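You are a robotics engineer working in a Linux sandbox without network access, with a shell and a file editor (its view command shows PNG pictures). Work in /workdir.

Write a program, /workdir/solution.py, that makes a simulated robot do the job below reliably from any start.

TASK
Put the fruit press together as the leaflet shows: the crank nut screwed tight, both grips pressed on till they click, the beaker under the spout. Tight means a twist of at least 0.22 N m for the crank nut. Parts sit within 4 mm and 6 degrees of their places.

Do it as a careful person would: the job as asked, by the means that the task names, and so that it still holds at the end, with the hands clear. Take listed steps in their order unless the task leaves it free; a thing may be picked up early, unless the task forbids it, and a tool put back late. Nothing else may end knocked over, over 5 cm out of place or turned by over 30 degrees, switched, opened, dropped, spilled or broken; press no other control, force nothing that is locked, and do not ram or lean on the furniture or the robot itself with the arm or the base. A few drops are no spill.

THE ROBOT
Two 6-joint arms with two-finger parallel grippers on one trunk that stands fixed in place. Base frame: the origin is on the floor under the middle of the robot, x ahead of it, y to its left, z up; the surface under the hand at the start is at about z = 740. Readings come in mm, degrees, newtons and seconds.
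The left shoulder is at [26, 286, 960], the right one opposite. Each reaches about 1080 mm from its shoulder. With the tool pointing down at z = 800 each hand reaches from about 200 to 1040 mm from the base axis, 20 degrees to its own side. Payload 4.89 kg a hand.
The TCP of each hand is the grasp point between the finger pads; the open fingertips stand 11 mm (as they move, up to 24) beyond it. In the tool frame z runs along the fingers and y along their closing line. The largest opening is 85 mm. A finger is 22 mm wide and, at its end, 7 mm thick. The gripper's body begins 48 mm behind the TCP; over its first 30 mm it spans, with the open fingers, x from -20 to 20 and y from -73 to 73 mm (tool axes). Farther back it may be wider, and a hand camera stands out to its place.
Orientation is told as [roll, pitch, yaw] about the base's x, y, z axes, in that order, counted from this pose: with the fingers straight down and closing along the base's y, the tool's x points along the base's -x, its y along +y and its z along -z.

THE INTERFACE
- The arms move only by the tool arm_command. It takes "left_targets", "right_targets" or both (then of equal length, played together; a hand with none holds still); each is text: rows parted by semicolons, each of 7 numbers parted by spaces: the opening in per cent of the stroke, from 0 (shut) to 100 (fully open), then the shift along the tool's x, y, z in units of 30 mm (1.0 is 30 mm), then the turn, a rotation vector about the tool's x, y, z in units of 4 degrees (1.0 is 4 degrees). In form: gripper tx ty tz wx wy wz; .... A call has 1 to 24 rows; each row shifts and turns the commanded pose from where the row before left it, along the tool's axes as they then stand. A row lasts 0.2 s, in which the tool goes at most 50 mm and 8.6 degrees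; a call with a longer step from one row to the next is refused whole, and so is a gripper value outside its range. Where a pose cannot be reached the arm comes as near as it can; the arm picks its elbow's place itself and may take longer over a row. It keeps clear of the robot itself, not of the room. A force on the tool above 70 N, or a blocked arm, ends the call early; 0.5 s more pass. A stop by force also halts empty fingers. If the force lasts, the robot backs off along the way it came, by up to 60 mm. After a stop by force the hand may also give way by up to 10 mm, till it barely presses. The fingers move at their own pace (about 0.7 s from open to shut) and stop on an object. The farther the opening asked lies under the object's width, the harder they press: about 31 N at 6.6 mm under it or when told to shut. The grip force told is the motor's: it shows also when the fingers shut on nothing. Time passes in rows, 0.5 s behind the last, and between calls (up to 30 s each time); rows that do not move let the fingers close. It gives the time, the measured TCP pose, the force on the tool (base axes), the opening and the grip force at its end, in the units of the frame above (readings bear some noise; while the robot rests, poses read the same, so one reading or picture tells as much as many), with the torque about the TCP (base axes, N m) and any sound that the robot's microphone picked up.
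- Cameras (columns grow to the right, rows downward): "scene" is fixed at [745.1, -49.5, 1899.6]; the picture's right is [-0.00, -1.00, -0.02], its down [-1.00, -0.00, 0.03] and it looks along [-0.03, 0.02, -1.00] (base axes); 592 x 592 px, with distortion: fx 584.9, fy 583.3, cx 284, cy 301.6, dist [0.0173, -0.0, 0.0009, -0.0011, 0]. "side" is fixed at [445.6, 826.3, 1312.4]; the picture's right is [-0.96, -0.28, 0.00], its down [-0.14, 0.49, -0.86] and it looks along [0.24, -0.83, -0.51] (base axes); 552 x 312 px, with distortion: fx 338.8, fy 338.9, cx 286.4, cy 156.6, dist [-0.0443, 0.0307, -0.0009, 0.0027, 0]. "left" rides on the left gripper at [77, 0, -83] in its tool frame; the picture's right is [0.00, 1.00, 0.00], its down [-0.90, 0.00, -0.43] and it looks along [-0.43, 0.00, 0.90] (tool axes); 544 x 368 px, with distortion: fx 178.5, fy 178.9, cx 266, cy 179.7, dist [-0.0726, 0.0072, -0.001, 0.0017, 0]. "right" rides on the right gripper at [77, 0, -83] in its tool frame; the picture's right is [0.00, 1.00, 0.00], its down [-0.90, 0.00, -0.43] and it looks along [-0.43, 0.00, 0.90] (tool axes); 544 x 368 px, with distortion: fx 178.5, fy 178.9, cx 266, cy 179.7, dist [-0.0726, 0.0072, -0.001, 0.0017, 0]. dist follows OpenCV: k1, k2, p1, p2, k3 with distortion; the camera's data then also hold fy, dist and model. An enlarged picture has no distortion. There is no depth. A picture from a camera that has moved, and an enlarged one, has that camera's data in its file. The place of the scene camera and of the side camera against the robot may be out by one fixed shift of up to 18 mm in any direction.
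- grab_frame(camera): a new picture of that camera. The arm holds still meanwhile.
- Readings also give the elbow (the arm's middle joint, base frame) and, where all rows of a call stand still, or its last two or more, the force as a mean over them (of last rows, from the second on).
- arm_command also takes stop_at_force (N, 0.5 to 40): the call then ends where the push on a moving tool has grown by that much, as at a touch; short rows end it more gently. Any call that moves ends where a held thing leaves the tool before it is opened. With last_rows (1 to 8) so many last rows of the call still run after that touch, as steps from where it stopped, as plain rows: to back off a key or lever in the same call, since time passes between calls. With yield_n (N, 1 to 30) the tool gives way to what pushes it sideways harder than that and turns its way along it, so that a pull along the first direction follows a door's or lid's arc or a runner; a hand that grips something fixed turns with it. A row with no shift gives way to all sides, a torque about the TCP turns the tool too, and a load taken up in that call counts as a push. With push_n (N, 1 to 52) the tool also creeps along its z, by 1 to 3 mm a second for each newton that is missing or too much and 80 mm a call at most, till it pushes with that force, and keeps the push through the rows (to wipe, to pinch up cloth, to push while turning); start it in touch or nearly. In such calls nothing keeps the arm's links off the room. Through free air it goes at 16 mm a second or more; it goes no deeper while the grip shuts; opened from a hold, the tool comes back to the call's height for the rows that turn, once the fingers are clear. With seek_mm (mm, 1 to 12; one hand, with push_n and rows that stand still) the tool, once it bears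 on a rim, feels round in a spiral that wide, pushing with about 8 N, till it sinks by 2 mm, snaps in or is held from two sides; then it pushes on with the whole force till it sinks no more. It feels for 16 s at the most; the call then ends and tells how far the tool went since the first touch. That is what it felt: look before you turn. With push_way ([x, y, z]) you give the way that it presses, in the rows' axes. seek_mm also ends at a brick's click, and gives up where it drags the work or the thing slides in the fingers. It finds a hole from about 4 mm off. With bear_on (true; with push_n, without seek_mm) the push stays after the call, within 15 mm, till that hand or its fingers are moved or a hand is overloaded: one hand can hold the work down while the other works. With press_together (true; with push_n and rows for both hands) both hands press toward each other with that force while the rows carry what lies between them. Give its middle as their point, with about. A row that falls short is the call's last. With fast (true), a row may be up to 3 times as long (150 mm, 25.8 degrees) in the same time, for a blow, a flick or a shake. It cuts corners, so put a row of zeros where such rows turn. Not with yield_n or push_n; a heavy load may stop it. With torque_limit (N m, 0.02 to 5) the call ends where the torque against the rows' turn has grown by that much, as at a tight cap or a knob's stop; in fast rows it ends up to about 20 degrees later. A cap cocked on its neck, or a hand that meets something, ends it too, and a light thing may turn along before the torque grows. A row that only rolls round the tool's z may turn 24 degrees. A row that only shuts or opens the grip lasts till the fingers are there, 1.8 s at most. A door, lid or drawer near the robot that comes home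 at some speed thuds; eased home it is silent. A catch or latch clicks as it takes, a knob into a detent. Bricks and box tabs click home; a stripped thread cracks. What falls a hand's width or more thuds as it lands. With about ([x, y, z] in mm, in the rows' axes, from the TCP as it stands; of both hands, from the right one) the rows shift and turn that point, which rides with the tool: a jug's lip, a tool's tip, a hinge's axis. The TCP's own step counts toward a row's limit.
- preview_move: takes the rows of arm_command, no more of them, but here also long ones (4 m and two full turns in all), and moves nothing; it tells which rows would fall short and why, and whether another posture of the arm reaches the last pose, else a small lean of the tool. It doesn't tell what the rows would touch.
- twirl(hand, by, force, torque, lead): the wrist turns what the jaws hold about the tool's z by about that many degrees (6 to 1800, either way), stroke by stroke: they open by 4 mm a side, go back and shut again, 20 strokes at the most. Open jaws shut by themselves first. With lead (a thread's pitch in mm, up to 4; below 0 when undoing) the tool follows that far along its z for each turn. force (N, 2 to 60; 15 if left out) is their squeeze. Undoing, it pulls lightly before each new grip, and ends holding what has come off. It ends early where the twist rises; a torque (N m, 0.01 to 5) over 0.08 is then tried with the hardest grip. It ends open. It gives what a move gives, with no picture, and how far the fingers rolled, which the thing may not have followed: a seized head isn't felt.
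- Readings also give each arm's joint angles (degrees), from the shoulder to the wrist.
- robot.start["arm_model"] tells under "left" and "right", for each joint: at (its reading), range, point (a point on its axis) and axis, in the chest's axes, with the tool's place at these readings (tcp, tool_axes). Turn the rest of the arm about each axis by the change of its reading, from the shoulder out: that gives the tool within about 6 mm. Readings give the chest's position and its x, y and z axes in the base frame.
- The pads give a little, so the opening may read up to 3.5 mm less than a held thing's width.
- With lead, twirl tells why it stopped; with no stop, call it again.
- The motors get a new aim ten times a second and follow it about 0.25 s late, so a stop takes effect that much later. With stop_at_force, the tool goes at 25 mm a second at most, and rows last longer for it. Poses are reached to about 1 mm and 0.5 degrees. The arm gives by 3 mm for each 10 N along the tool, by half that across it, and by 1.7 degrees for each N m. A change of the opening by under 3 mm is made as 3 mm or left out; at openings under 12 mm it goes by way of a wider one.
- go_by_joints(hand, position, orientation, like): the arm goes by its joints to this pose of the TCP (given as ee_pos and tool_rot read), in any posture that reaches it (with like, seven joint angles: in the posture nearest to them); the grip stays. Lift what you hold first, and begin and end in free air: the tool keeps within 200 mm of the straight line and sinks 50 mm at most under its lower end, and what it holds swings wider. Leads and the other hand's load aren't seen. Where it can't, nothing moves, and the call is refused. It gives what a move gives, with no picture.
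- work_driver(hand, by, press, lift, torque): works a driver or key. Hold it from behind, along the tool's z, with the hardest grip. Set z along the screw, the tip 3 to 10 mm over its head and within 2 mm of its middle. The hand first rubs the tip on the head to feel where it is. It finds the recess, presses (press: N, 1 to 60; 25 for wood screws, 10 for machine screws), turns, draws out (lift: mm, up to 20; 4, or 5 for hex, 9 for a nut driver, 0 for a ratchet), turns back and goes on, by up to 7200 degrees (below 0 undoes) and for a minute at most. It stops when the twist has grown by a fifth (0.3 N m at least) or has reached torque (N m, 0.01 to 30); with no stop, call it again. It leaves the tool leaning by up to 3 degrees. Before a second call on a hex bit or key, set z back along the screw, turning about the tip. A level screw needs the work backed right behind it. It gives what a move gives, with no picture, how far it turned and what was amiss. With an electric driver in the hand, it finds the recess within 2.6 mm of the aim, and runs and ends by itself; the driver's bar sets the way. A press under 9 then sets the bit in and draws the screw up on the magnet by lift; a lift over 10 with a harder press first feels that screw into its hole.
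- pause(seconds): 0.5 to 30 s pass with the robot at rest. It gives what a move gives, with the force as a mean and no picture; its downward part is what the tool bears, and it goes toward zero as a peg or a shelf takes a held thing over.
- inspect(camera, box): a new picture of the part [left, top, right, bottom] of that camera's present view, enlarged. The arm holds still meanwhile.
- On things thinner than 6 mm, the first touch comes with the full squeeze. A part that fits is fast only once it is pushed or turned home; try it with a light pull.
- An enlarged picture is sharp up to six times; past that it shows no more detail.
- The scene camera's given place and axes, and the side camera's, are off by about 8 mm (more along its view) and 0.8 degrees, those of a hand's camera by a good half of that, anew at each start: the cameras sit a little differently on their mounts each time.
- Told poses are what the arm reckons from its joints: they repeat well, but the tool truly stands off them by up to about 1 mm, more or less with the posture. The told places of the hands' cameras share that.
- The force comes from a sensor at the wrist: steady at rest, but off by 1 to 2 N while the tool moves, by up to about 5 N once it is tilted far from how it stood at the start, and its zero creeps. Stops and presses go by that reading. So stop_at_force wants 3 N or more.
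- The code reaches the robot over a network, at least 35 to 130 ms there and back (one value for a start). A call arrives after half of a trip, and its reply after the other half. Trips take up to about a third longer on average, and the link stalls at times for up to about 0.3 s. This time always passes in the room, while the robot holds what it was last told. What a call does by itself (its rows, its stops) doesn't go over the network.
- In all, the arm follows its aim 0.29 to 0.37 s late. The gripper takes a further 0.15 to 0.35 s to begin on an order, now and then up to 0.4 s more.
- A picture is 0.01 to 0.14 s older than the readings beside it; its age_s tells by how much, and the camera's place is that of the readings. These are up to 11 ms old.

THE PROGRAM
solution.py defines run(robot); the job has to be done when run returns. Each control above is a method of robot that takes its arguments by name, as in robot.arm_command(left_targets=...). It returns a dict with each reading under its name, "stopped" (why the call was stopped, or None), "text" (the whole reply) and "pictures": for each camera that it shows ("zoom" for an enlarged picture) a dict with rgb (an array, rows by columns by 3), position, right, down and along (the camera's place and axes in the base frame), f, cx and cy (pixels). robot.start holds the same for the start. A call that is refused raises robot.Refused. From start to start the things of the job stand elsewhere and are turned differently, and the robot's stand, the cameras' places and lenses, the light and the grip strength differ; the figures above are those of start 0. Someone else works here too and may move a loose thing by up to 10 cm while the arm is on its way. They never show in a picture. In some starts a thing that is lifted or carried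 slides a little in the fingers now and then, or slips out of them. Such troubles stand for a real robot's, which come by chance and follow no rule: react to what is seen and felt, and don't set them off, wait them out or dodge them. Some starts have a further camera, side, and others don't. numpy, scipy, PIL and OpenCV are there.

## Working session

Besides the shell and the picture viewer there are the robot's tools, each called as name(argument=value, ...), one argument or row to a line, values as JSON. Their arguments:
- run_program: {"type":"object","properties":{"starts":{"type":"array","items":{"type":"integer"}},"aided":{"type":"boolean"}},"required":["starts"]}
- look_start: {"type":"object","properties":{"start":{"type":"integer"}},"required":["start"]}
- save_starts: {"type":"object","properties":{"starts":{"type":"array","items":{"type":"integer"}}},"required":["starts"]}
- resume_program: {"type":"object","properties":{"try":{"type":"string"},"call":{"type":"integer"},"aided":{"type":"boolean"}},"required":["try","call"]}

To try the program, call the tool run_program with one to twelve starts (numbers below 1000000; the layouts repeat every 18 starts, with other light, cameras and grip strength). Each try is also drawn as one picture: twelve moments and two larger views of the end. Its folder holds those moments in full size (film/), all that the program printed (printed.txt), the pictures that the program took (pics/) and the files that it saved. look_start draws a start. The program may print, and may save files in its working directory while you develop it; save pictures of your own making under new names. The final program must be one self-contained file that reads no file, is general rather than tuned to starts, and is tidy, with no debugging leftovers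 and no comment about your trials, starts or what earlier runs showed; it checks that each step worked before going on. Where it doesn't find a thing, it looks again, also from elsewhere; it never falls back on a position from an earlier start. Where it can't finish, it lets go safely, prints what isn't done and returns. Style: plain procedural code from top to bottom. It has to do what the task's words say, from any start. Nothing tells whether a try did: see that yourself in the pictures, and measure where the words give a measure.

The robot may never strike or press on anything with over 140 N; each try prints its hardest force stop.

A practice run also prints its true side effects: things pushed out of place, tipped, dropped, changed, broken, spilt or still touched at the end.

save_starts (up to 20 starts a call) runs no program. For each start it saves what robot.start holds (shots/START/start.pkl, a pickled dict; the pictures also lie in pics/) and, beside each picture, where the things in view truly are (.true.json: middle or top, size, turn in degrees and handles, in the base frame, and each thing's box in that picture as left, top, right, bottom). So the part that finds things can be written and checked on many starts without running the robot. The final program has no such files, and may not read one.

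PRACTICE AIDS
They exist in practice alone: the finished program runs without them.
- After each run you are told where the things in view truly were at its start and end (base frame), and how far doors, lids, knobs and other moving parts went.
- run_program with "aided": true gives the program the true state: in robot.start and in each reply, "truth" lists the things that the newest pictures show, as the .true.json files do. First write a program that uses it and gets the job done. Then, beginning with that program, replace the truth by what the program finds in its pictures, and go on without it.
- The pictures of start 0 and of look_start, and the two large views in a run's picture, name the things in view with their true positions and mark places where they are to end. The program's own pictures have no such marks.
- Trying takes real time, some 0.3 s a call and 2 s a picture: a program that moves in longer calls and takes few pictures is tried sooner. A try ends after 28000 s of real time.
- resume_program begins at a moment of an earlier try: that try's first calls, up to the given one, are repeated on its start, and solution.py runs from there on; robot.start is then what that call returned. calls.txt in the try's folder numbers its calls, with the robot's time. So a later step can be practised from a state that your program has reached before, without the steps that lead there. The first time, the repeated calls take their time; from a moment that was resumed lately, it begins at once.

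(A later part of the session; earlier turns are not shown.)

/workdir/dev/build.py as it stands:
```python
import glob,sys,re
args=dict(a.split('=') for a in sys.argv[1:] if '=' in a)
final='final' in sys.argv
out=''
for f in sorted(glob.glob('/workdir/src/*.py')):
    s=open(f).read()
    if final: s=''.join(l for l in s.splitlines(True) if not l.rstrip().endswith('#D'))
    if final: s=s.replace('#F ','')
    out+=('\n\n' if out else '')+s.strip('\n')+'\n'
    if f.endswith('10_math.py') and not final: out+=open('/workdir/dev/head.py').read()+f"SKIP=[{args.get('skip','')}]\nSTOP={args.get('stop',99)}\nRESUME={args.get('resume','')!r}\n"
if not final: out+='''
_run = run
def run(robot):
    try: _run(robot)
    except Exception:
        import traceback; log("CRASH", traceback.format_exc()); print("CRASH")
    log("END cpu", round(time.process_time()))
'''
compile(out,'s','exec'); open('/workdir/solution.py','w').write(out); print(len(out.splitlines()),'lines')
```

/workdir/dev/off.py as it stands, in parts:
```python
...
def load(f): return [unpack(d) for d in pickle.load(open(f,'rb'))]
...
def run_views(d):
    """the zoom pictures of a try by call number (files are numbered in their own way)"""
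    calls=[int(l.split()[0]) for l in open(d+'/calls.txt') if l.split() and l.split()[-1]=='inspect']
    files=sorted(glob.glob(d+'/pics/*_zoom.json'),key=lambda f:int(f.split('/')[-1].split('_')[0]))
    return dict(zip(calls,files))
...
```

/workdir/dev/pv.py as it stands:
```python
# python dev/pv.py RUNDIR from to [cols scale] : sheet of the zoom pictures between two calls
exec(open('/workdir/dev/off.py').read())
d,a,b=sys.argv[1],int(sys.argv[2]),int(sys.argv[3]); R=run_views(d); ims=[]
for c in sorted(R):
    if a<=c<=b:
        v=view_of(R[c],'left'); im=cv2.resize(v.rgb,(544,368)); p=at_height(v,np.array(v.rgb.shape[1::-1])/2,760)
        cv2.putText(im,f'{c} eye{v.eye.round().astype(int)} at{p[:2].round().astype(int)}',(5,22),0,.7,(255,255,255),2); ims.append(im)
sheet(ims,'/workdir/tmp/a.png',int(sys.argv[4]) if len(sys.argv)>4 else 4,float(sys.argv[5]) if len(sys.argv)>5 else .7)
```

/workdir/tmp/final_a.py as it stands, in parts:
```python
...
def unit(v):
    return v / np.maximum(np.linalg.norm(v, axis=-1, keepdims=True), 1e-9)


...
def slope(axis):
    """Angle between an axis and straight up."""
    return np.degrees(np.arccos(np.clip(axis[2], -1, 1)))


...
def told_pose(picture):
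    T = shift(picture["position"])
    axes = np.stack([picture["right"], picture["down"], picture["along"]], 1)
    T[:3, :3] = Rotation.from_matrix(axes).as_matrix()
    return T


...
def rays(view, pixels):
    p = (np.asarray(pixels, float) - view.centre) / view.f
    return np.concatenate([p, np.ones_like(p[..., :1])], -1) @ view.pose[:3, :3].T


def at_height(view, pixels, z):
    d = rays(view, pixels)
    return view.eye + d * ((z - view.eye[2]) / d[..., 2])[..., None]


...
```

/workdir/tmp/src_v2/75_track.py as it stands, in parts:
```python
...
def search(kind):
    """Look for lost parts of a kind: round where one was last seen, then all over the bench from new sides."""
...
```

View /workdir/tmp/a.png

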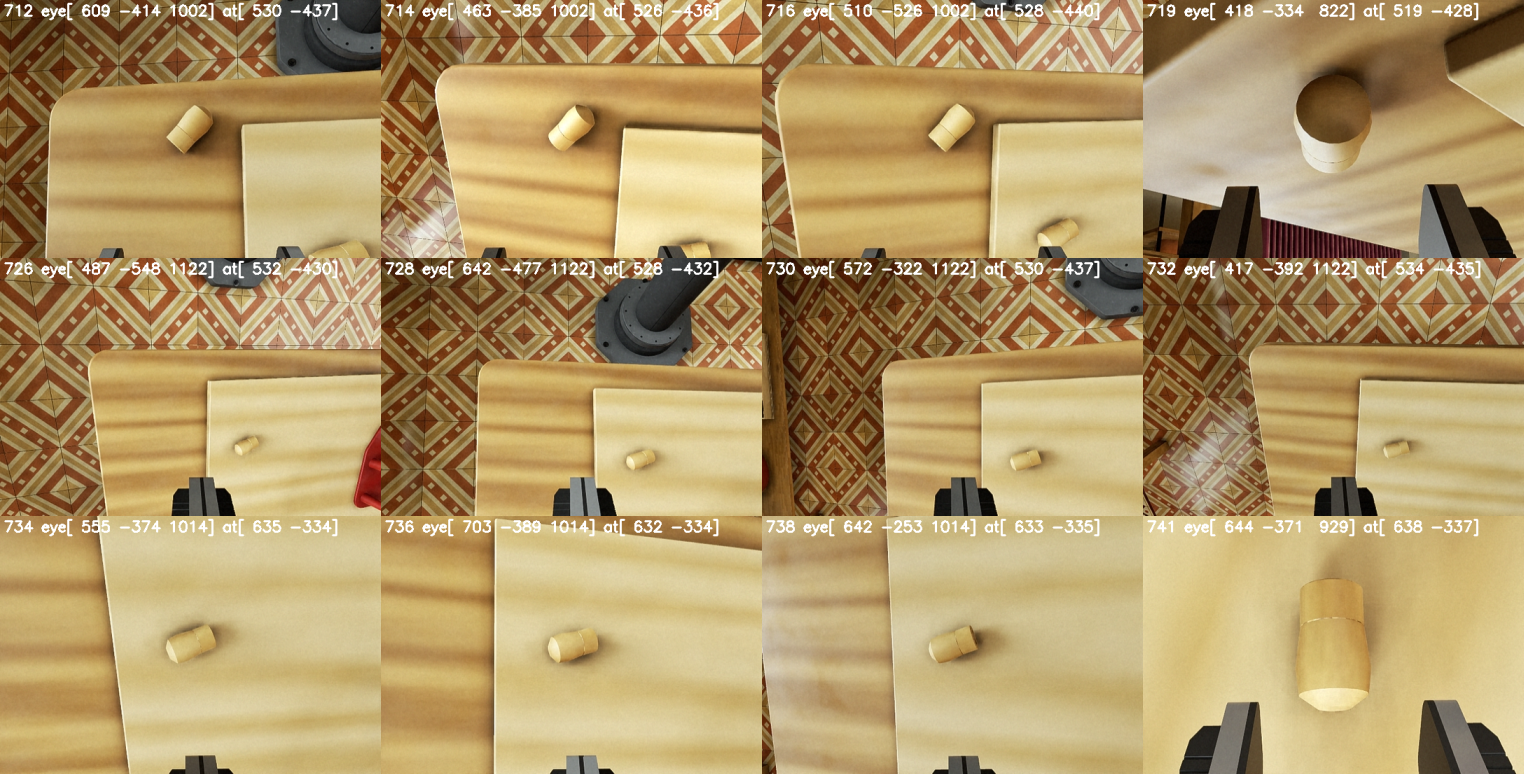

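```bash
cd /workdir && tail -n +1130 runs/023_start112/calls.txt | awk '{printf "%s:%d:%s ", $1, $2, substr($NF,1,1)}' | fold -w 220; echo; OMP_NUM_THREADS=1 python dev/pv.py runs/023_start112 1530 1558 4 .7; cp tmp/a.png tmp/b.png; echo; sed -n '440,700p' runs/023_start115/calls.txt | awk '{printf "%s:%d:%s ", $1, $2, substr($NF,1,1)}' | fold -w 220;  OMP_NUM_THREADS=1 python dev/pv.py runs/023_start115 845 867 4 .7
```

```text
1130:2186:i 1131:2189:a 1132:2189:i 1133:2191:a 1134:2191:i 1135:2193:a 1136:2194:i 1137:2196:a 1138:2196:i 1139:2198:a 1140:2198:i 1141:2200:a 1142:2200:i 1143:2202:a 1144:2202:i 1145:2205:a 1146:2205:i 1147:2207:a 1148
:2207:i 1149:2209:a 1150:2209:i 1151:2212:a 1152:2212:i 1153:2214:a 1154:2214:i 1155:2216:a 1156:2216:i 1157:2218:a 1158:2218:i 1159:2220:a 1160:2220:i 1161:2222:a 1162:2222:i 1163:2224:a 1164:2224:i 1165:2228:a 1166:222
8:i 1167:2230:a 1168:2230:i 1169:2232:a 1170:2232:i 1171:2234:a 1172:2234:i 1173:2235:a 1174:2235:i 1175:2237:a 1176:2237:i 1177:2239:a 1178:2239:i 1179:2243:a 1180:2243:i 1181:2245:a 1182:2245:i 1183:2247:a 1184:2247:i 
1185:2250:a 1186:2250:i 1187:2253:a 1188:2253:i 1189:2255:a 1190:2255:i 1191:2261:a 1192:2262:a 1193:2265:a 1194:2266:i 1195:2270:a 1196:2271:i 1197:2274:a 1198:2274:i 1199:2277:a 1200:2277:i 1201:2281:a 1202:2281:i 1203
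:2284:a 1204:2284:i 1205:2286:a 1206:2287:i 1207:2289:a 1208:2289:i 1209:2291:a 1210:2291:i 1211:2294:a 1212:2294:i 1213:2296:a 1214:2296:i 1215:2299:a 1216:2299:i 1217:2302:a 1218:2307:a 1219:2307:i 1220:2310:a 1221:231
0:i 1222:2312:a 1223:2312:i 1224:2314:a 1225:2314:i 1226:2316:a 1227:2316:i 1228:2318:a 1229:2319:i 1230:2323:a 1231:2323:i 1232:2327:a 1233:2327:i 1234:2330:a 1235:2330:i 1236:2332:a 1237:2332:i 1238:2335:a 1239:2335:i 
1240:2339:a 1241:2339:i 1242:2342:a 1243:2342:i 1244:2344:a 1245:2344:i 1246:2346:a 1247:2346:i 1248:2349:a 1249:2349:i 1250:2351:a 1251:2351:i 1252:2353:a 1253:2353:i 1254:2358:a 1255:2358:i 1256:2358:i 1257:2358:i 1258
:2358:i 1259:2358:i 1260:2359:i 1261:2359:i 1262:2359:i 1263:2359:i 1264:2359:i 1265:2359:i 1266:2359:i 1267:2375:a 1268:2375:i 1269:2377:a 1270:2377:i 1271:2379:a 1272:2379:i 1273:2382:a 1274:2382:i 1275:2384:a 1276:238
4:i 1277:2385:a 1278:2386:i 1279:2388:a 1280:2388:i 1281:2390:a 1282:2390:i 1283:2391:a 1284:2391:i 1285:2394:a 1286:2394:i 1287:2397:a 1288:2397:i 1289:2399:a 1290:2399:i 1291:2402:a 1292:2402:i 1293:2404:a 1294:2404:i 
1295:2406:a 1296:2406:i 1297:2408:a 1298:2409:i 1299:2411:a 1300:2411:i 1301:2414:a 1302:2414:i 1303:2419:a 1304:2419:i 1305:2421:a 1306:2422:i 1307:2424:a 1308:2424:i 1309:2427:a 1310:2427:i 1311:2429:a 1312:2429:i 1313
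:2433:a 1314:2433:i 1315:2436:a 1316:2436:i 1317:2439:a 1318:2439:i 1319:2444:a 1320:2444:i 1321:2447:a 1322:2447:i 1323:2449:a 1324:2449:i 1325:2452:a 1326:2452:i 1327:2454:a 1328:2454:i 1329:2456:a 1330:2456:i 1331:245
9:a 1332:2459:i 1333:2462:a 1334:2462:i 1335:2464:a 1336:2464:i 1337:2467:a 1338:2472:a 1339:2472:i 1340:2474:a 1341:2474:i 1342:2476:a 1343:2476:i 1344:2478:a 1345:2478:i 1346:2479:a 1347:2480:i 1348:2481:a 1349:2481:i 
1350:2485:a 1351:2485:i 1352:2488:a 1353:2488:i 1354:2490:a 1355:2490:i 1356:2494:a 1357:2495:i 1358:2498:a 1359:2498:i 1360:2500:a 1361:2500:i 1362:2502:a 1363:2502:i 1364:2504:a 1365:2504:i 1366:2505:a 1367:2506:i 1368
:2509:a 1369:2509:i 1370:2512:a 1371:2512:i 1372:2515:a 1373:2515:i 1374:2519:a 1375:2519:i 1376:2519:i 1377:2519:i 1378:2519:i 1379:2519:i 1380:2519:i 1381:2520:i 1382:2520:i 1383:2520:i 1384:2520:i 1385:2520:i 1386:252
0:i 1387:2533:a 1388:2533:i 1389:2535:a 1390:2535:i 1391:2537:a 1392:2537:i 1393:2539:a 1394:2540:i 1395:2541:a 1396:2541:i 1397:2543:a 1398:2543:i 1399:2546:a 1400:2547:i 1401:2548:a 1402:2548:i 1403:2551:a 1404:2551:i 
1405:2553:a 1406:2553:i 1407:2555:a 1408:2555:i 1409:2557:a 1410:2557:i 1411:2559:a 1412:2559:i 1413:2563:a 1414:2563:i 1415:2565:a 1416:2565:i 1417:2567:a 1418:2567:i 1419:2569:a 1420:2569:i 1421:2571:a 1422:2571:i 1423
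:2573:a 1424:2573:i 1425:2576:a 1426:2576:i 1427:2578:a 1428:2578:i 1429:2580:a 1430:2581:i 1431:2583:a 1432:2583:i 1433:2587:a 1434:2587:i 1435:2589:a 1436:2589:i 1437:2591:a 1438:2591:i 1439:2593:a 1440:2593:i 1441:259
5:a 1442:2595:i 1443:2597:a 1444:2598:i 1445:2600:a 1446:2600:i 1447:2603:a 1448:2603:i 1449:2607:a 1450:2607:i 1451:2610:a 1452:2610:i 1453:2613:a 1454:2613:i 1455:2617:a 1456:2617:i 1457:2621:a 1458:2621:i 1459:2623:a 
1460:2623:i 1461:2625:a 1462:2626:i 1463:2628:a 1464:2628:i 1465:2630:a 1466:2630:i 1467:2632:a 1468:2632:i 1469:2635:a 1470:2641:a 1471:2641:i 1472:2643:a 1473:2643:i 1474:2646:a 1475:2646:i 1476:2648:a 1477:2648:i 1478
:2650:a 1479:2650:i 1480:2652:a 1481:2652:i 1482:2655:a 1483:2655:i 1484:2659:a 1485:2659:i 1486:2661:a 1487:2661:i 1488:2663:a 1489:2664:i 1490:2667:a 1491:2667:i 1492:2670:a 1493:2670:i 1494:2674:a 1495:2674:i 1496:267
5:a 1497:2676:i 1498:2677:a 1499:2677:i 1500:2680:a 1501:2680:i 1502:2683:a 1503:2683:i 1504:2685:a 1505:2685:i 1506:2690:a 1507:2690:i 1508:2690:i 1509:2690:i 1510:2690:i 1511:2690:i 1512:2690:i 1513:2690:i 1514:2690:i 
1515:2691:i 1516:2691:i 1517:2691:i 1518:2691:i 1519:2705:a 1520:2705:i 1521:2707:a 1522:2707:i 1523:2709:a 1524:2709:i 1525:2711:a 1526:2711:i 1527:2713:a 1528:2713:i 1529:2715:a 1530:2715:i 1531:2718:a 1532:2718:i 1533
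:2720:a 1534:2720:i 1535:2722:a 1536:2723:i 1537:2725:a 1538:2725:i 1539:2727:a 1540:2728:i 1541:2730:a 1542:2730:i 1543:2731:a 1544:2731:i 1545:2734:a 1546:2734:i 1547:2736:a 1548:2736:i 1549:2738:a 1550:2738:i 1551:274
0:a 1552:2740:i 1553:2743:a 1554:2743:i 1555:2746:a 1556:2746:i 1557:2750:a 1558:2751:a 

440:785:a 441:787:a 442:788:a 443:794:a 444:795:a 445:802:a 446:808:a 447:812:a 448:812:i 449:812:i 450:812:i 451:812:i 452:813:a 453:818:a 454:819:a 455:821:a 456:822:a 457:824:a 458:824:i 459:824:i 460:824:i 461:824:i 
462:826:a 463:831:a 464:831:a 465:834:a 466:835:a 467:836:a 468:836:i 469:836:i 470:836:i 471:837:i 472:838:a 473:843:a 474:845:a 475:846:a 476:848:a 477:848:i 478:848:i 479:848:i 480:848:i 481:852:a 482:854:a 483:854:i 
484:858:a 485:858:i 486:862:a 487:862:i 488:872:a 489:872:i 490:875:a 491:875:i 492:880:a 493:880:i 494:884:a 495:887:a 496:887:i 497:890:a 498:892:a 499:895:a 500:901:a 501:907:a 502:908:i 503:908:i 504:909:a 505:911:a 
506:913:a 507:914:a 508:916:a 509:920:a 510:925:a 511:929:a 512:929:i 513:929:i 514:929:i 515:929:i 516:931:a 517:936:a 518:938:a 519:939:a 520:941:a 521:941:i 522:941:i 523:941:i 524:941:i 525:950:a 526:950:i 527:956:a 
528:957:a 529:959:a 530:960:i 531:962:a 532:962:i 533:967:a 534:969:a 535:970:i 536:972:a 537:974:a 538:977:a 539:983:a 540:988:a 541:988:i 542:988:i 543:990:a 544:992:a 545:994:a 546:995:a 547:996:a 548:1000:a 549:1004:
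a 550:1009:a 551:1009:i 552:1009:i 553:1010:i 554:1010:i 555:1011:a 556:1016:a 557:1018:a 558:1019:a 559:1021:a 560:1021:i 561:1021:i 562:1021:i 563:1022:i 564:1027:a 565:1027:i 566:1030:a 567:1030:i 568:1033:a 569:1033:
i 570:1041:a 571:1044:a 572:1044:i 573:1046:a 574:1048:a 575:1052:a 576:1058:a 577:1059:a 578:1063:a 579:1063:i 580:1063:i 581:1064:a 582:1067:a 583:1068:a 584:1069:a 585:1071:a 586:1077:a 587:1078:a 588:1088:a 589:1091:
a 590:1091:i 591:1091:i 592:1091:i 593:1092:i 594:1093:a 595:1098:a 596:1100:a 597:1101:a 598:1103:a 599:1103:i 600:1103:i 601:1103:i 602:1103:i 603:1109:a 604:1109:i 605:1111:a 606:1111:i 607:1113:a 608:1113:i 609:1120:
a 610:1123:a 611:1123:i 612:1126:a 613:1128:a 614:1131:a 615:1138:a 616:1141:a 617:1144:a 618:1145:i 619:1145:i 620:1146:a 621:1148:a 622:1150:a 623:1151:a 624:1153:a 625:1157:a 626:1162:a 627:1166:a 628:1166:i 629:1166:
i 630:1166:i 631:1166:i 632:1167:a 633:1172:a 634:1173:a 635:1175:a 636:1177:a 637:1178:a 638:1178:i 639:1178:i 640:1179:i 641:1179:i 642:1183:a 643:1183:i 644:1186:a 645:1186:i 646:1188:a 647:1188:i 648:1191:a 649:1191:
i 650:1194:a 651:1194:i 652:1197:a 653:1197:i 654:1200:a 655:1200:i 656:1206:a 657:1207:a 658:1211:a 659:1211:i 660:1215:a 661:1215:i 662:1219:a 663:1219:i 664:1224:a 665:1224:i 666:1228:a 667:1228:i 668:1233:a 669:1233:
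i 670:1235:a 671:1235:i 672:1238:a 673:1238:i 674:1241:a 675:1241:i 676:1243:a 677:1243:i 678:1246:a 679:1246:i 680:1250:a 681:1257:a 682:1257:i 683:1259:a 684:1259:i 685:1262:a 686:1262:i 687:1264:a 688:1264:i 689:1267:
a 690:1267:i 691:1270:a 692:1270:i 693:1274:a 694:1274:i 695:1277:a 696:1277:i 697:1281:a 698:1281:i 699:1283:a 700:1283:i 
```

View /workdir/tmp/b.png

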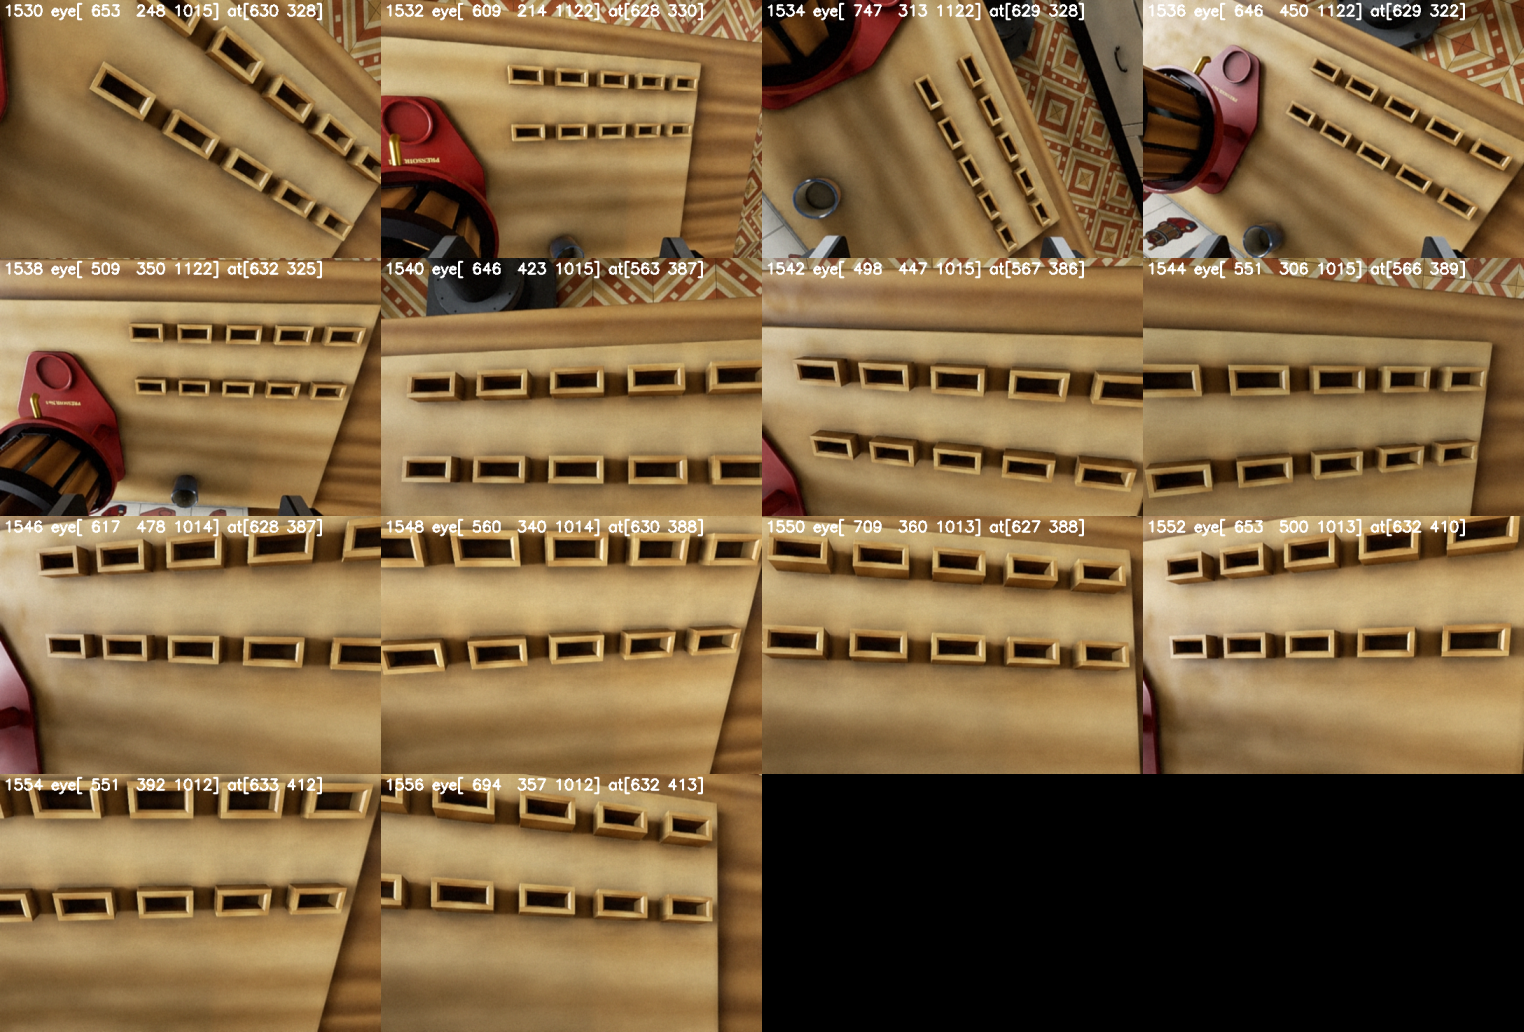

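View /workdir/tmp/a.png

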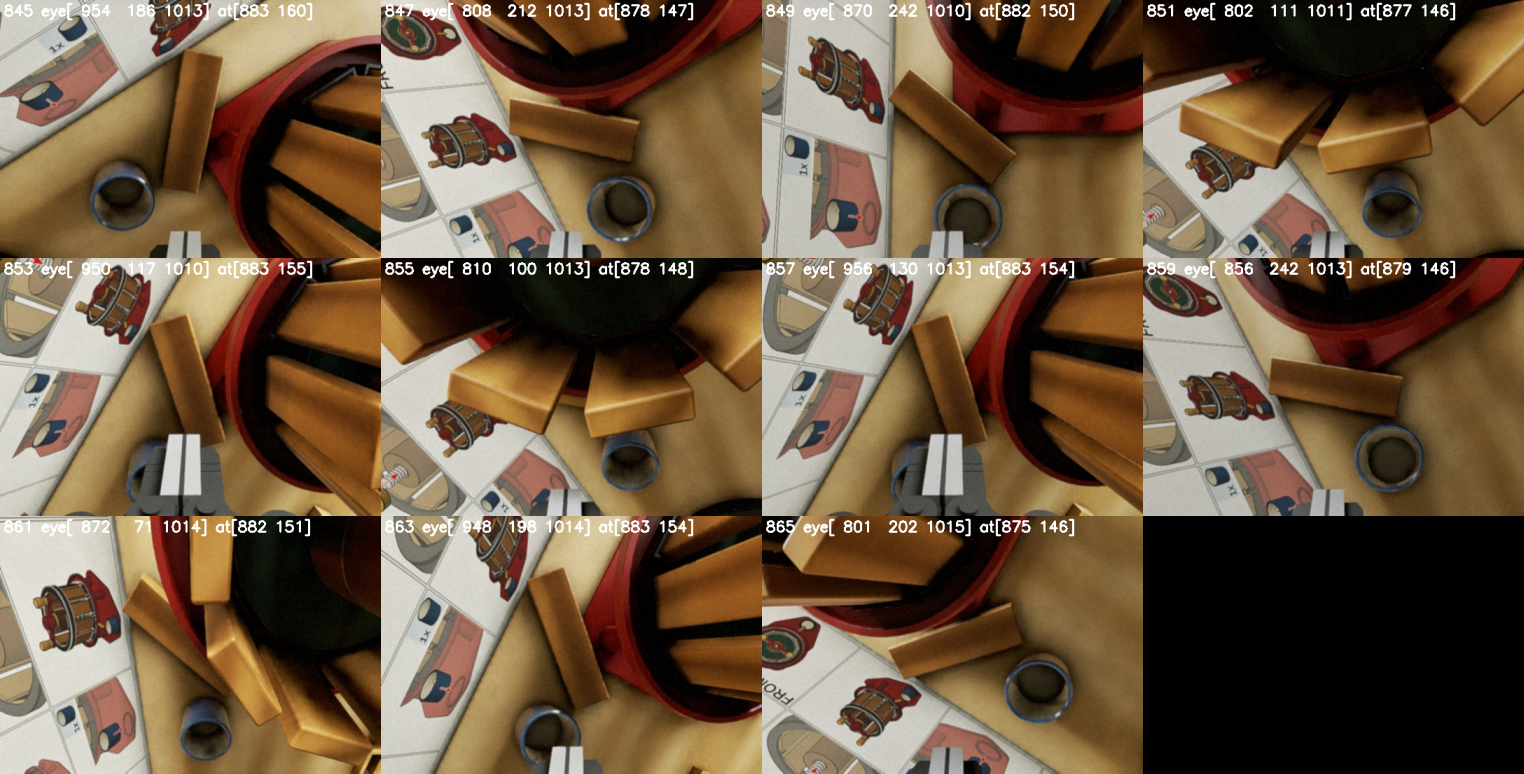

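```bash
cd /workdir && cat > dev/tl.py <<'EOF'
# python dev/tl.py RUNDIR [from to] : compact timeline: where each picture looked
exec(open('/workdir/dev/off.py').read())
d=sys.argv[1]; a,b=(int(x) for x in sys.argv[2:4]) if len(sys.argv)>2 else (0,9999); R=run_views(d); out=[]; last=None; n=0; na=0
for l in open(d+'/calls.txt'):
    w=l.split()
    if not w or not w[0].isdigit(): continue
    c=int(w[0])
    if not a<=c<=b: continue
    if c not in R: na+=1; continue
    j=json.load(open(R[c])); e=np.array(j['position']); v=Record(pose=told_pose(j),eye=e,f=j['f'],centre=np.array([j['cx'],j['cy']]))
    dd=rays(v,np.array([272,184])); tilt=slope(-unit(dd)); p=at_height(v,np.array([272,184]),760)
    key='S' if e[2]>1500 else 'P' if tilt>38 or j['f']/np.linalg.norm(p-e)>3 else tuple((p[:2]/1).round().astype(int).tolist())
    same=last is not None and (key==last or (isinstance(key,tuple) and isinstance(last,tuple) and np.hypot(*np.subtract(key,last))<25)) and na<2
    if same: out[-1][2]+=1
    else: out.append([c,key,1,na]); last=key
    na=0
print(' '.join((f'<{na}> ' if na>1 else '')+f"{c}:{str(k).replace(' ','')}x{n}" for c,k,n,na in out))
EOF
export OMP_NUM_THREADS=1; python dev/tl.py runs/023_start112 90 1300; echo; python dev/tl.py runs/023_start115 90 740
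```

```text
<3> 93:Px3 96:(768,164)x1 <3> 100:(734,146)x2 104:(735,105)x2 <4> 111:(798,-37)x5 121:(803,-63)x2 <3> 127:Px1 <5> 133:Px3 136:(768,165)x1 <5> 142:Px4 <2> 148:(819,-247)x3 <3> 156:Px1 <5> 162:Px3 165:(771,166)x1 <3> 169:(729,112)x2 173:(740,143)x2 <4> 180:Px3 183:(770,164)x1 <5> 189:Px4 194:(654,-12)x3 <2> 201:Px1 <5> 207:Px3 210:(768,168)x1 <3> 214:(748,138)x1 216:(724,146)x1 218:(723,116)x2 <4> 225:Px3 228:(768,165)x1 <2> 231:Px3 234:(769,166)x1 <6> 241:Px3 244:(765,165)x1 <6> 251:Px3 254:(770,167)x1 <9> 264:(578,-155)x3 <2> 271:Px1 <5> 277:Px3 280:(769,167)x1 <6> 287:Px3 290:(760,160)x1 <6> 297:Px3 300:(757,161)x1 <9> 310:(706,-24)x3 <3> 318:Px1 <5> 324:Px3 327:(774,162)x1 <5> 333:Px4 338:(797,-29)x3 <2> 345:Px1 <5> 351:Px3 354:(770,164)x1 <3> 358:(719,143)x1 360:(729,113)x2 364:(743,142)x1 <4> 369:Px3 372:(771,164)x1 <2> 375:Px3 378:(770,162)x1 <6> 385:Px3 388:(765,162)x1 <6> 395:Px3 398:(771,164)x1 <9> 408:(695,-32)x3 <2> 415:Px1 <5> 421:Px3 424:(770,165)x1 <5> 430:Px3 433:(762,159)x1 435:(582,265)x1 <3> 439:(563,281)x1 441:(559,256)x5 451:(546,467)x1 453:(542,440)x1 455:(569,451)x1 <2> 458:(567,479)x1 <5> 464:(800,-2)x1 465:(709,121)x1 466:Px2 <5> 473:(805,88)x1 474:(705,118)x1 475:Px2 <2> 479:(568,279)x2 483:(585,260)x1 <2> 486:Px1 <5> 492:(892,191)x1 493:(730,144)x1 494:Px1 495:(768,135)x1 <5> 501:(833,122)x1 502:(728,148)x1 503:Px1 504:(768,135)x1 506:(673,433)x1 508:(667,463)x1 510:(646,444)x1 <2> 513:(685,450)x1 <5> 519:(868,51)x1 520:(717,112)x1 521:Px1 522:(754,163)x1 <5> 528:(821,129)x1 529:(716,108)x1 530:Px1 531:(754,163)x1 533:(765,344)x1 535:(757,373)x2 <2> 540:(775,361)x1 <7> 548:(900,98)x1 549:(736,141)x1 550:Px2 <5> 557:(812,75)x1 558:(738,144)x1 559:Px2 562:(573,428)x3 <2> 569:(588,433)x1 <5> 575:(640,-126)x1 576:Px1 <9> 586:Px2 588:(753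,192)x1 589:(717,121)x1 <3> 593:(724,109)x2 597:(739,139)x2 <4> 604:Px2 606:(753,191)x1 607:(718,122)x1 <5> 613:Px2 615:(778,186)x1 616:(721,116)x1 618:(526,365)x2 <3> 624:(529,368)x1 <2> 627:(534,366)x1 <5> 633:Px2 <8> 643:Px2 645:(873,28)x1 646:(747,138)x1 <5> 652:Px2 654:(779,55)x1 655:(751,139)x1 657:(735,286)x3 <2> 664:(726,291)x1 <8> 673:(583,-102)x1 674:Px1 <9> 684:Px2 686:(651,161)x1 687:(718,115)x1 <3> 691:(735,115)x2 695:(738,145)x2 <4> 702:Px2 704:(653,161)x1 705:(720,116)x1 <5> 711:Px2 713:(709,181)x1 714:(719,113)x1 <3> 718:(532,213)x3 <2> 725:(529,215)x1 <5> 731:(567,-70)x1 732:Px1 <8> 741:Px2 743:(788,-24)x1 744:(747,124)x1 <5> 750:Px2 752:(729,54)x1 753:(751,123)x1 <4> 758:(691,328)x3 <2> 765:(695,333)x1 <5> 771:(567,-71)x1 772:Px1 774:(564,-74)x1 775:Px1 <8> 784:Px3 787:(751,138)x1 <3> 791:(744,112)x2 795:(731,145)x2 <4> 802:Px2 804:(823,302)x1 805:(751,137)x1 <6> 812:Px2 814:(727,213)x1 815:(749,139)x1 817:(527,523)x3 <2> 824:(534,525)x1 <6> 831:(534,570)x4 839:(528,529)x3 <2> 846:(533,531)x1 <5> 852:Px2 <8> 862:Px2 864:(678,279)x1 865:(736,147)x1 <3> 869:(734,152)x1 871:(719,130)x1 873:(735,106)x2 <4> 880:Px2 882:(678,279)x1 883:(738,146)x1 <5> 889:Px2 891:(679,183)x1 892:(737,151)x1 894:(768,458)x3 <2> 901:(777,457)x1 <7> 909:Px1 910:(740,123)x1 911:Px2 <6> 919:(837,104)x1 920:(740,122)x1 921:Px2 924:(679,-304)x3 <2> 931:Px1 <2> 934:(675,-310)x7 948:(576,-327)x3 <2> 955:Px1 <6> 962:Px3 965:(746,146)x1 <3> 969:(744,141)x2 973:(726,112)x2 <4> 980:Px3 983:(747,146)x1 <6> 990:Px3 993:(746,147)x1 <6> 1000:Px3 1003:(747,146)x1 <5> 1009:Px3 1012:(748,147)x1 <4> 1017:(549,101)x3 <2> 1024:(545,100)x1 <5> 1030:(905,68)x1 1031:(736,122)x1 1032:Px2 <8> 1042:(684,75)x1 1043:(715,127)x1 1044:Px2 <10> 1056:(841,150)x1 1057:(739,130)x1 1059:(644,-222)x3 <2> 1066:Px1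 <7> 1074:Px2 1076:(739,208)x1 1077:(729,120)x1 <2> 1080:Px2 1082:(726,211)x1 1083:(728,118)x1 <5> 1089:Px2 1091:(705,252)x1 1092:(726,126)x1 1093:Px2 1095:(705,252)x1 1096:(726,126)x1 1098:(635,323)x7 1112:(565,386)x7 1126:(639,327)x3 1132:(638,268)x7 1146:(562,263)x3 1152:(561,326)x12 1176:(558,354)x2 1180:(940,417)x3 1186:(941,632)x3 <3> 1194:(771,263)x3 1200:(772,541)x3 1206:(573,541)x3 1212:(573,260)x3 <2> 1219:(939,-160)x3 1225:(940,-381)x3 1231:(765,-11)x3 1237:(768,-290)x3 1243:(569,-286)x3 1249:(568,-8)x3 1255:Sx12 1268:(563,326)x3 1274:(630,326)x7 1288:(568,266)x7

<3> 93:Px3 96:(828,95)x1 <5> 102:Px4 107:(907,-298)x3 <2> 114:Px1 <5> 120:Px3 123:(830,89)x1 <5> 129:Px4 134:(717,-217)x3 <2> 141:Px1 <5> 147:Px3 150:(830,85)x1 <5> 156:Px4 161:(726,-121)x3 <2> 168:Px1 <5> 174:Px3 177:(831,86)x1 <5> 183:Px3 186:(813,81)x1 188:(635,309)x1 190:(639,339)x2 <2> 195:(646,345)x1 <7> 203:(882,-33)x1 204:(762,76)x1 205:Px1 206:(800,94)x1 <6> 213:(855,45)x1 214:(754,72)x1 215:Px1 216:(800,94)x1 218:(725,233)x3 <2> 225:(731,257)x1 <6> 232:(976,131)x1 233:(785,84)x1 234:Px1 235:(804,81)x1 <6> 242:(878,60)x1 243:(776,86)x1 244:Px1 245:(804,80)x1 247:(639,430)x1 249:(621,453)x1 251:(609,426)x1 <2> 254:(642,454)x1 <5> 260:(905,17)x1 261:(763,65)x1 262:Px1 263:(794,99)x1 <5> 269:(861,84)x1 270:(761,60)x1 271:Px1 272:(794,99)x1 274:(661,275)x2 278:(654,247)x1 <2> 281:(670,280)x1 <7> 289:(983,38)x1 290:(787,81)x1 291:Px2 <6> 299:(854,18)x1 300:(782,85)x1 301:Px2 304:(753,244)x3 <3> 312:(754,259)x1 <7> 320:(683,-195)x1 321:(716,-1)x1 <9> 331:Px2 333:(827,161)x1 334:(780,79)x1 <2> 337:Px2 339:(824,174)x1 340:(779,81)x1 <9> 350:Px2 352:(823,174)x1 353:(779,81)x1 <2> 356:Px2 358:(838,179)x1 359:(782,80)x1 <10> 370:Px2 372:(842,182)x1 373:(784,83)x1 <2> 376:Px2 378:(820,184)x1 379:(781,83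)x1 <6> 386:Px2 388:(820,161)x1 389:(775,81)x1 391:Px1 <3> 395:Px2 <3> 401:(857,208)x1 403:(798,157)x1 405:Px2 409:(804,161)x1 411:(827,88)x1 413:(847,145)x1 415:(819,125)x4 423:(864,295)x3 <2> 430:(842,295)x1 <5> 436:Px2 <10> 448:Px3 451:(808,33)x1 <6> 458:Px3 461:(808,37)x1 <6> 468:Px3 471:(807,35)x1 <5> 477:Px4 <2> 483:Px3 489:(695,-47)x3 <2> 496:(691,-63)x1 <5> 502:(807,-179)x1 503:(650,-42)x1 <8> 512:(882,-35)x1 513:(780,76)x1 514:Px2 <5> 521:(806,-1)x1 522:(783,80)x1 523:Px2 526:(597,63)x1 <3> 530:(601,68)x2 <2> 535:(599,59)x1 <5> 541:Px2 <8> 551:(890,160)x1 552:(785,62)x1 553:Px1 554:(782,107)x1 <5> 560:(813,140)x1 561:(789,60)x1 562:Px1 563:(782,107)x1 565:(711,351)x3 <2> 572:(712,364)x1 <6> 579:Px2 <9> 590:Px2 592:(801,-76)x1 593:(780,72)x1 <5> 599:Px2 601:(761,1)x1 602:(785,70)x1 604:(569,354)x3 <2> 611:(568,368)x1 <6> 618:Px2 <8> 628:Px2 630:(888,217)x1 631:(807,73)x1 <6> 638:Px2 640:(783,141)x1 641:(805,74)x1 643:(1001,355)x3 649:(997,582)x3 655:(829,194)x1 <3> 659:(816,203)x2 663:(831,471)x2 667:(808,506)x1 669:(612,471)x2 673:(601,500)x1 675:(607,197)x3 <2> 682:(986,-195)x3 688:(982,-418)x3 694:(808,-55)x3 700:(808,-326)x3 706:(612,-350)x3 712:(602,-60)x3 718:Sx12 731:(856,166)x3 <2> 738:(838,164)x1
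```

```bash
cd /workdir && for f in runs/01[6-9]_*/log.txt runs/02*/log.txt; do python - "$f" <<'EOF'
import sys,re
f=sys.argv[1]; L=open(f).read().splitlines()
for i,l in enumerate(L):
    if 'SETBACK a part slipped' in l or 'is not in the fingers' in l:
        j=max(k for k in range(i) if ' pick ' in L[k]); 
        ev=[x.split()[0]+':'+x.split()[1] for x in L[j:i+1] if x.split()[1:2] and x.split()[1] in('shut','taken','held','set','SETBACK')]
        rep=[re.search(r'stopped in row \d+',x) for x in L[j:i+1]]; rep=[r.group(0)[11:] for r in rep if r]
        nxt=[x for x in L[i:i+8] if ' update ' in x][:1]; pk=[x for x in L[i:i+12] if ' pick ' in x][:1]
        print(f.split('/')[1],' '.join(L[j].split()[2:4]),re.search(r'\[.*?\]',L[j]).group(0),*ev,rep[-1:], '| at',re.search(r'\[.*?\]',nxt[0]).group(0) if nxt else '', '| next',re.search(r'\[.*?\]',pk[0]).group(0) if pk else '')
EOF
done 2>&1 | cut -c1-230
```

```text
019_start39 disc right [ 786.1 -192.9  763.6] 168#91:shut 172#92:SETBACK ['row 12'] | at [ 780.7 -188.1  772.7] | next [ 783.5 -193.7  764. ]
019_start39 block right [ 651.4 -131.   770.5] 305#168:shut 311#170:SETBACK ['row 8'] | at [ 674.6 -276.   770.2] | next [ 675.3 -276.1  770.3]
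019_start40 stave left [689.9 333.3 757.1] 873#487:shut 885#492:held 887#495:held 892#498:taken 902#502:SETBACK ['row 9'] | at [529.7 526.9 758.1] | next [570.6 506.5 768.1]
019_start45 stave left [260.6  77.4 756.5] 629#359:shut 632#360:SETBACK ['row 9'] | at [ 387.4 -107.   756.4] | next [ 387.5 -107.6  756.3]
019_start45 stave right [ 387.5 -107.6  756.3] 662#373:shut 664#374:SETBACK ['row 10'] | at [399.2 143.6 797.2] | next [399.2 143.8 797.3]
019_start50 stave left [369.3 368.5 757.3] 950#505:SETBACK ['row 1'] | at [411.  -93.4 755.5] | next [410.9 -92.6 756.2]
020_start51 stave left [369.1 250.7 756.1] 867#493:shut 872#495:SETBACK ['row 5'] | at [373.3 220.7 771.6] | next [427.7 204.4 756.9]
020_start51 stave left [427.7 204.4 756.9] 903#515:shut 906#516:SETBACK ['row 12'] | at [409.  218.9 771.6] | next [410.2 213.6 755.8]
021_start28 disc right [ 644.8 -153.   762.3] 163#93:shut 165#94:SETBACK ['row 7'] | at [ 641.7 -159.5  771.4] | next [ 644.7 -152.8  763.2]
021_start28 block right [ 474.5 -199.4  769.2] 289#169:shut 291#170:SETBACK ['row 7'] | at [ 469.6 -196.5  771.4] | next [ 474.9 -198.7  769.5]
021_start28 block right [457.6 -86.3 769.4] 364#224:shut 370#226:SETBACK ['row 9'] | at [506.1 -15.4 771.4] | next [452.1 -31.6 775.8]
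021_start28 stave left [330.8 252.4 765.9] 559#333:shut 561#334:SETBACK ['row 7'] | at [338.8 248.2 771.4] | next [429.6 246.  771.5]
021_start28 stave right [354.7 -62.5 756.5] 960#551:shut 962#552:SETBACK ['row 6'] | at [364.9 -68.9 771.4] | next [355.8 -62.5 757.1]
021_start36 block right [ 724.8 -299.5  768.4] 290#168:shut 292#169:SETBACK ['row 7'] | at [ 725.2 -300.2  772. ] | next [ 725.  -299.   769.7]
021_start36 stave left [710.4 375.7 757.8] 845#449:shut 849#450:SETBACK ['row 12'] | at [708. 412. 772.] | next [709.  400.1 757.7]
021_start45 plate right [ 584.6 -329.6  763.1] 207#120:shut 210#121:SETBACK ['row 12'] | at [ 582.3 -328.9  771.4] | next [ 584.  -331.5  762.7]
021_start45 washer right [ 375.6 -340.1  756.7] 1273#726:shut 1285#730:SETBACK ['row 13'] | at [467.1 -67.3 771.4] | next [ 468.9 -124.   757. ]
021_start48 stave right [ 372.7 -144.2  757. ] 814#440:shut 826#445:held 831#448:taken 842#452:SETBACK ['row 8'] | at [475.9 -93.3 771.3] | next [ 513.  -118.5  756.6]
022_start63 disc right [ 495.3 -169.7  762.6] 168#93:shut 171#94:SETBACK ['row 12'] | at [ 491.1 -176.2  771.5] | next [ 497.3 -171.2  762.6]
022_start64 stave left [359.7 147.5 759.5] 436#260:shut 445#265:held 447#268:held 453#271:taken 463#275:SETBACK ['row 4'] | at [ 463.3 -166.5  771.8] | next [564.9 278.3 757.4]
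022_start69 block right [378.4 -64.2 768.7] 294#174:shut 296#175:SETBACK ['row 7'] | at [378.9 -64.8 771.4] | next [379.5 -62.4 769. ]
022_start69 block right [379.5 -62.4 769. ] 325#196:shut 328#197:SETBACK ['row 12'] | at [379.9 -63.2 771.4] | next [381.4 -56.2 769. ]
022_start69 stave left [369.1 250.3 757. ] 1028#563:shut 1046#570:held 1052#573:taken 1057#576:SETBACK ['row 7'] | at [375.9 193.8 771.4] | next [409.7 233.2 756.4]
```

```bash
cd /workdir && python dev/build.py && cat dev/head.py | head -60
```

```text
2193 lines

import pickle, time, os, glob
np.set_printoptions(precision=1, suppress=True, linewidth=200)
def log(*a):
    t = state.reading["time"] if hasattr(state, "reading") else 0
    with open("log.txt", "a") as f: print(f"{t:.0f}#{getattr(state,'calls',0)}", *a, file=f)
def brief(parts): return " ".join(f"{p.kind[:2]}{100*p.score:.0f}" for p in parts)
def show(name, views, items, solids=()):
    ims = []
    for v in views:
        im = v.rgb.copy(); study(v); m = masked(v, *np.indices(im.shape[:2])); im[m] = im[m] * 0.8 + [0, 0, 40]
        for sh, T in items:
            o = visible(sh, T, v, solids)
            if not len(o): continue
            for p, e in zip(project(v, apply(T, o[:, :3])), misfits(v, T, o, 2.5)[1]):
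                cv2.circle(im, tuple(np.rint(p * 16).astype(int)), 20, (0, 255, 255) if abs(e) < 1.5 else (255, 0, 255), -1, cv2.LINE_AA, 4)
        ims.append(cv2.resize(im, (544, 368)))
    if ims: cv2.imwrite(f"v{state.calls:04d}_{name}.jpg", np.hstack(ims)[:, :, ::-1])
def dump(number):
    state.number = number
    log("STEP", number, "cpu", round(time.process_time()))
    pickle.dump({k: v for k, v in vars(state).items() if k not in ("robot", "reading", "trouble")} | {"time": state.reading["time"]}, open(f"state{number:02d}.pkl", "wb"))
def resumed(robot, left):
    if not RESUME: return False
    for f in sorted(glob.glob(RESUME)):
        d = pickle.load(open(f, "rb"))
        if abs(d["time"] - robot.start["time"]) < 3 and all(np.linalg.norm(d["aim"][h][:3, 3] - robot.start[h + "_ee_pos"]) < 3 for h in HANDS):
            vars(state).update(d); state.robot, state.reading = robot, robot.start; log("resumed", f); del left[:state.number]; return True
    raise SystemExit("no state")
def skipped(number):
    return SKIP and 4 <= number <= 14 and any(abs(state.press[0, 3] - x) < 10 for x in SKIP)
WATCH = {}
def watch(reply):
    t = reply.get("truth")
    if not t or not hasattr(state, "press"): return
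    t = t if isinstance(t, list) else t.get("things", [])
    c, out = state.press[:2, 3], []
    for x in t:
        v = np.array(x["centre"][:2]) - c
        if np.linalg.norm(v) > 75 or not 800 < x["centre"][2] < 945 or "block" in x["name"]: continue
        if "stave" in x["name"] and x["centre"][2] > 880: continue
        key = "st%d" % (round((heading(v) - heading(state.press[:3, 0])) / 36) % 10) if "stave" in x["name"] else x["name"].split()[-1]
        now = np.array([*x["centre"], min(x["tilt"], 180 - x["tilt"])])
        if key not in WATCH or np.linalg.norm(now - WATCH[key]) > 1.9:
            WATCH[key] = now
            out.append(f"{key}:{np.linalg.norm(v):.1f}/z{now[2]:.0f}/t{now[3]:.0f}")
    if out: log("   TRUTH", *out)
```

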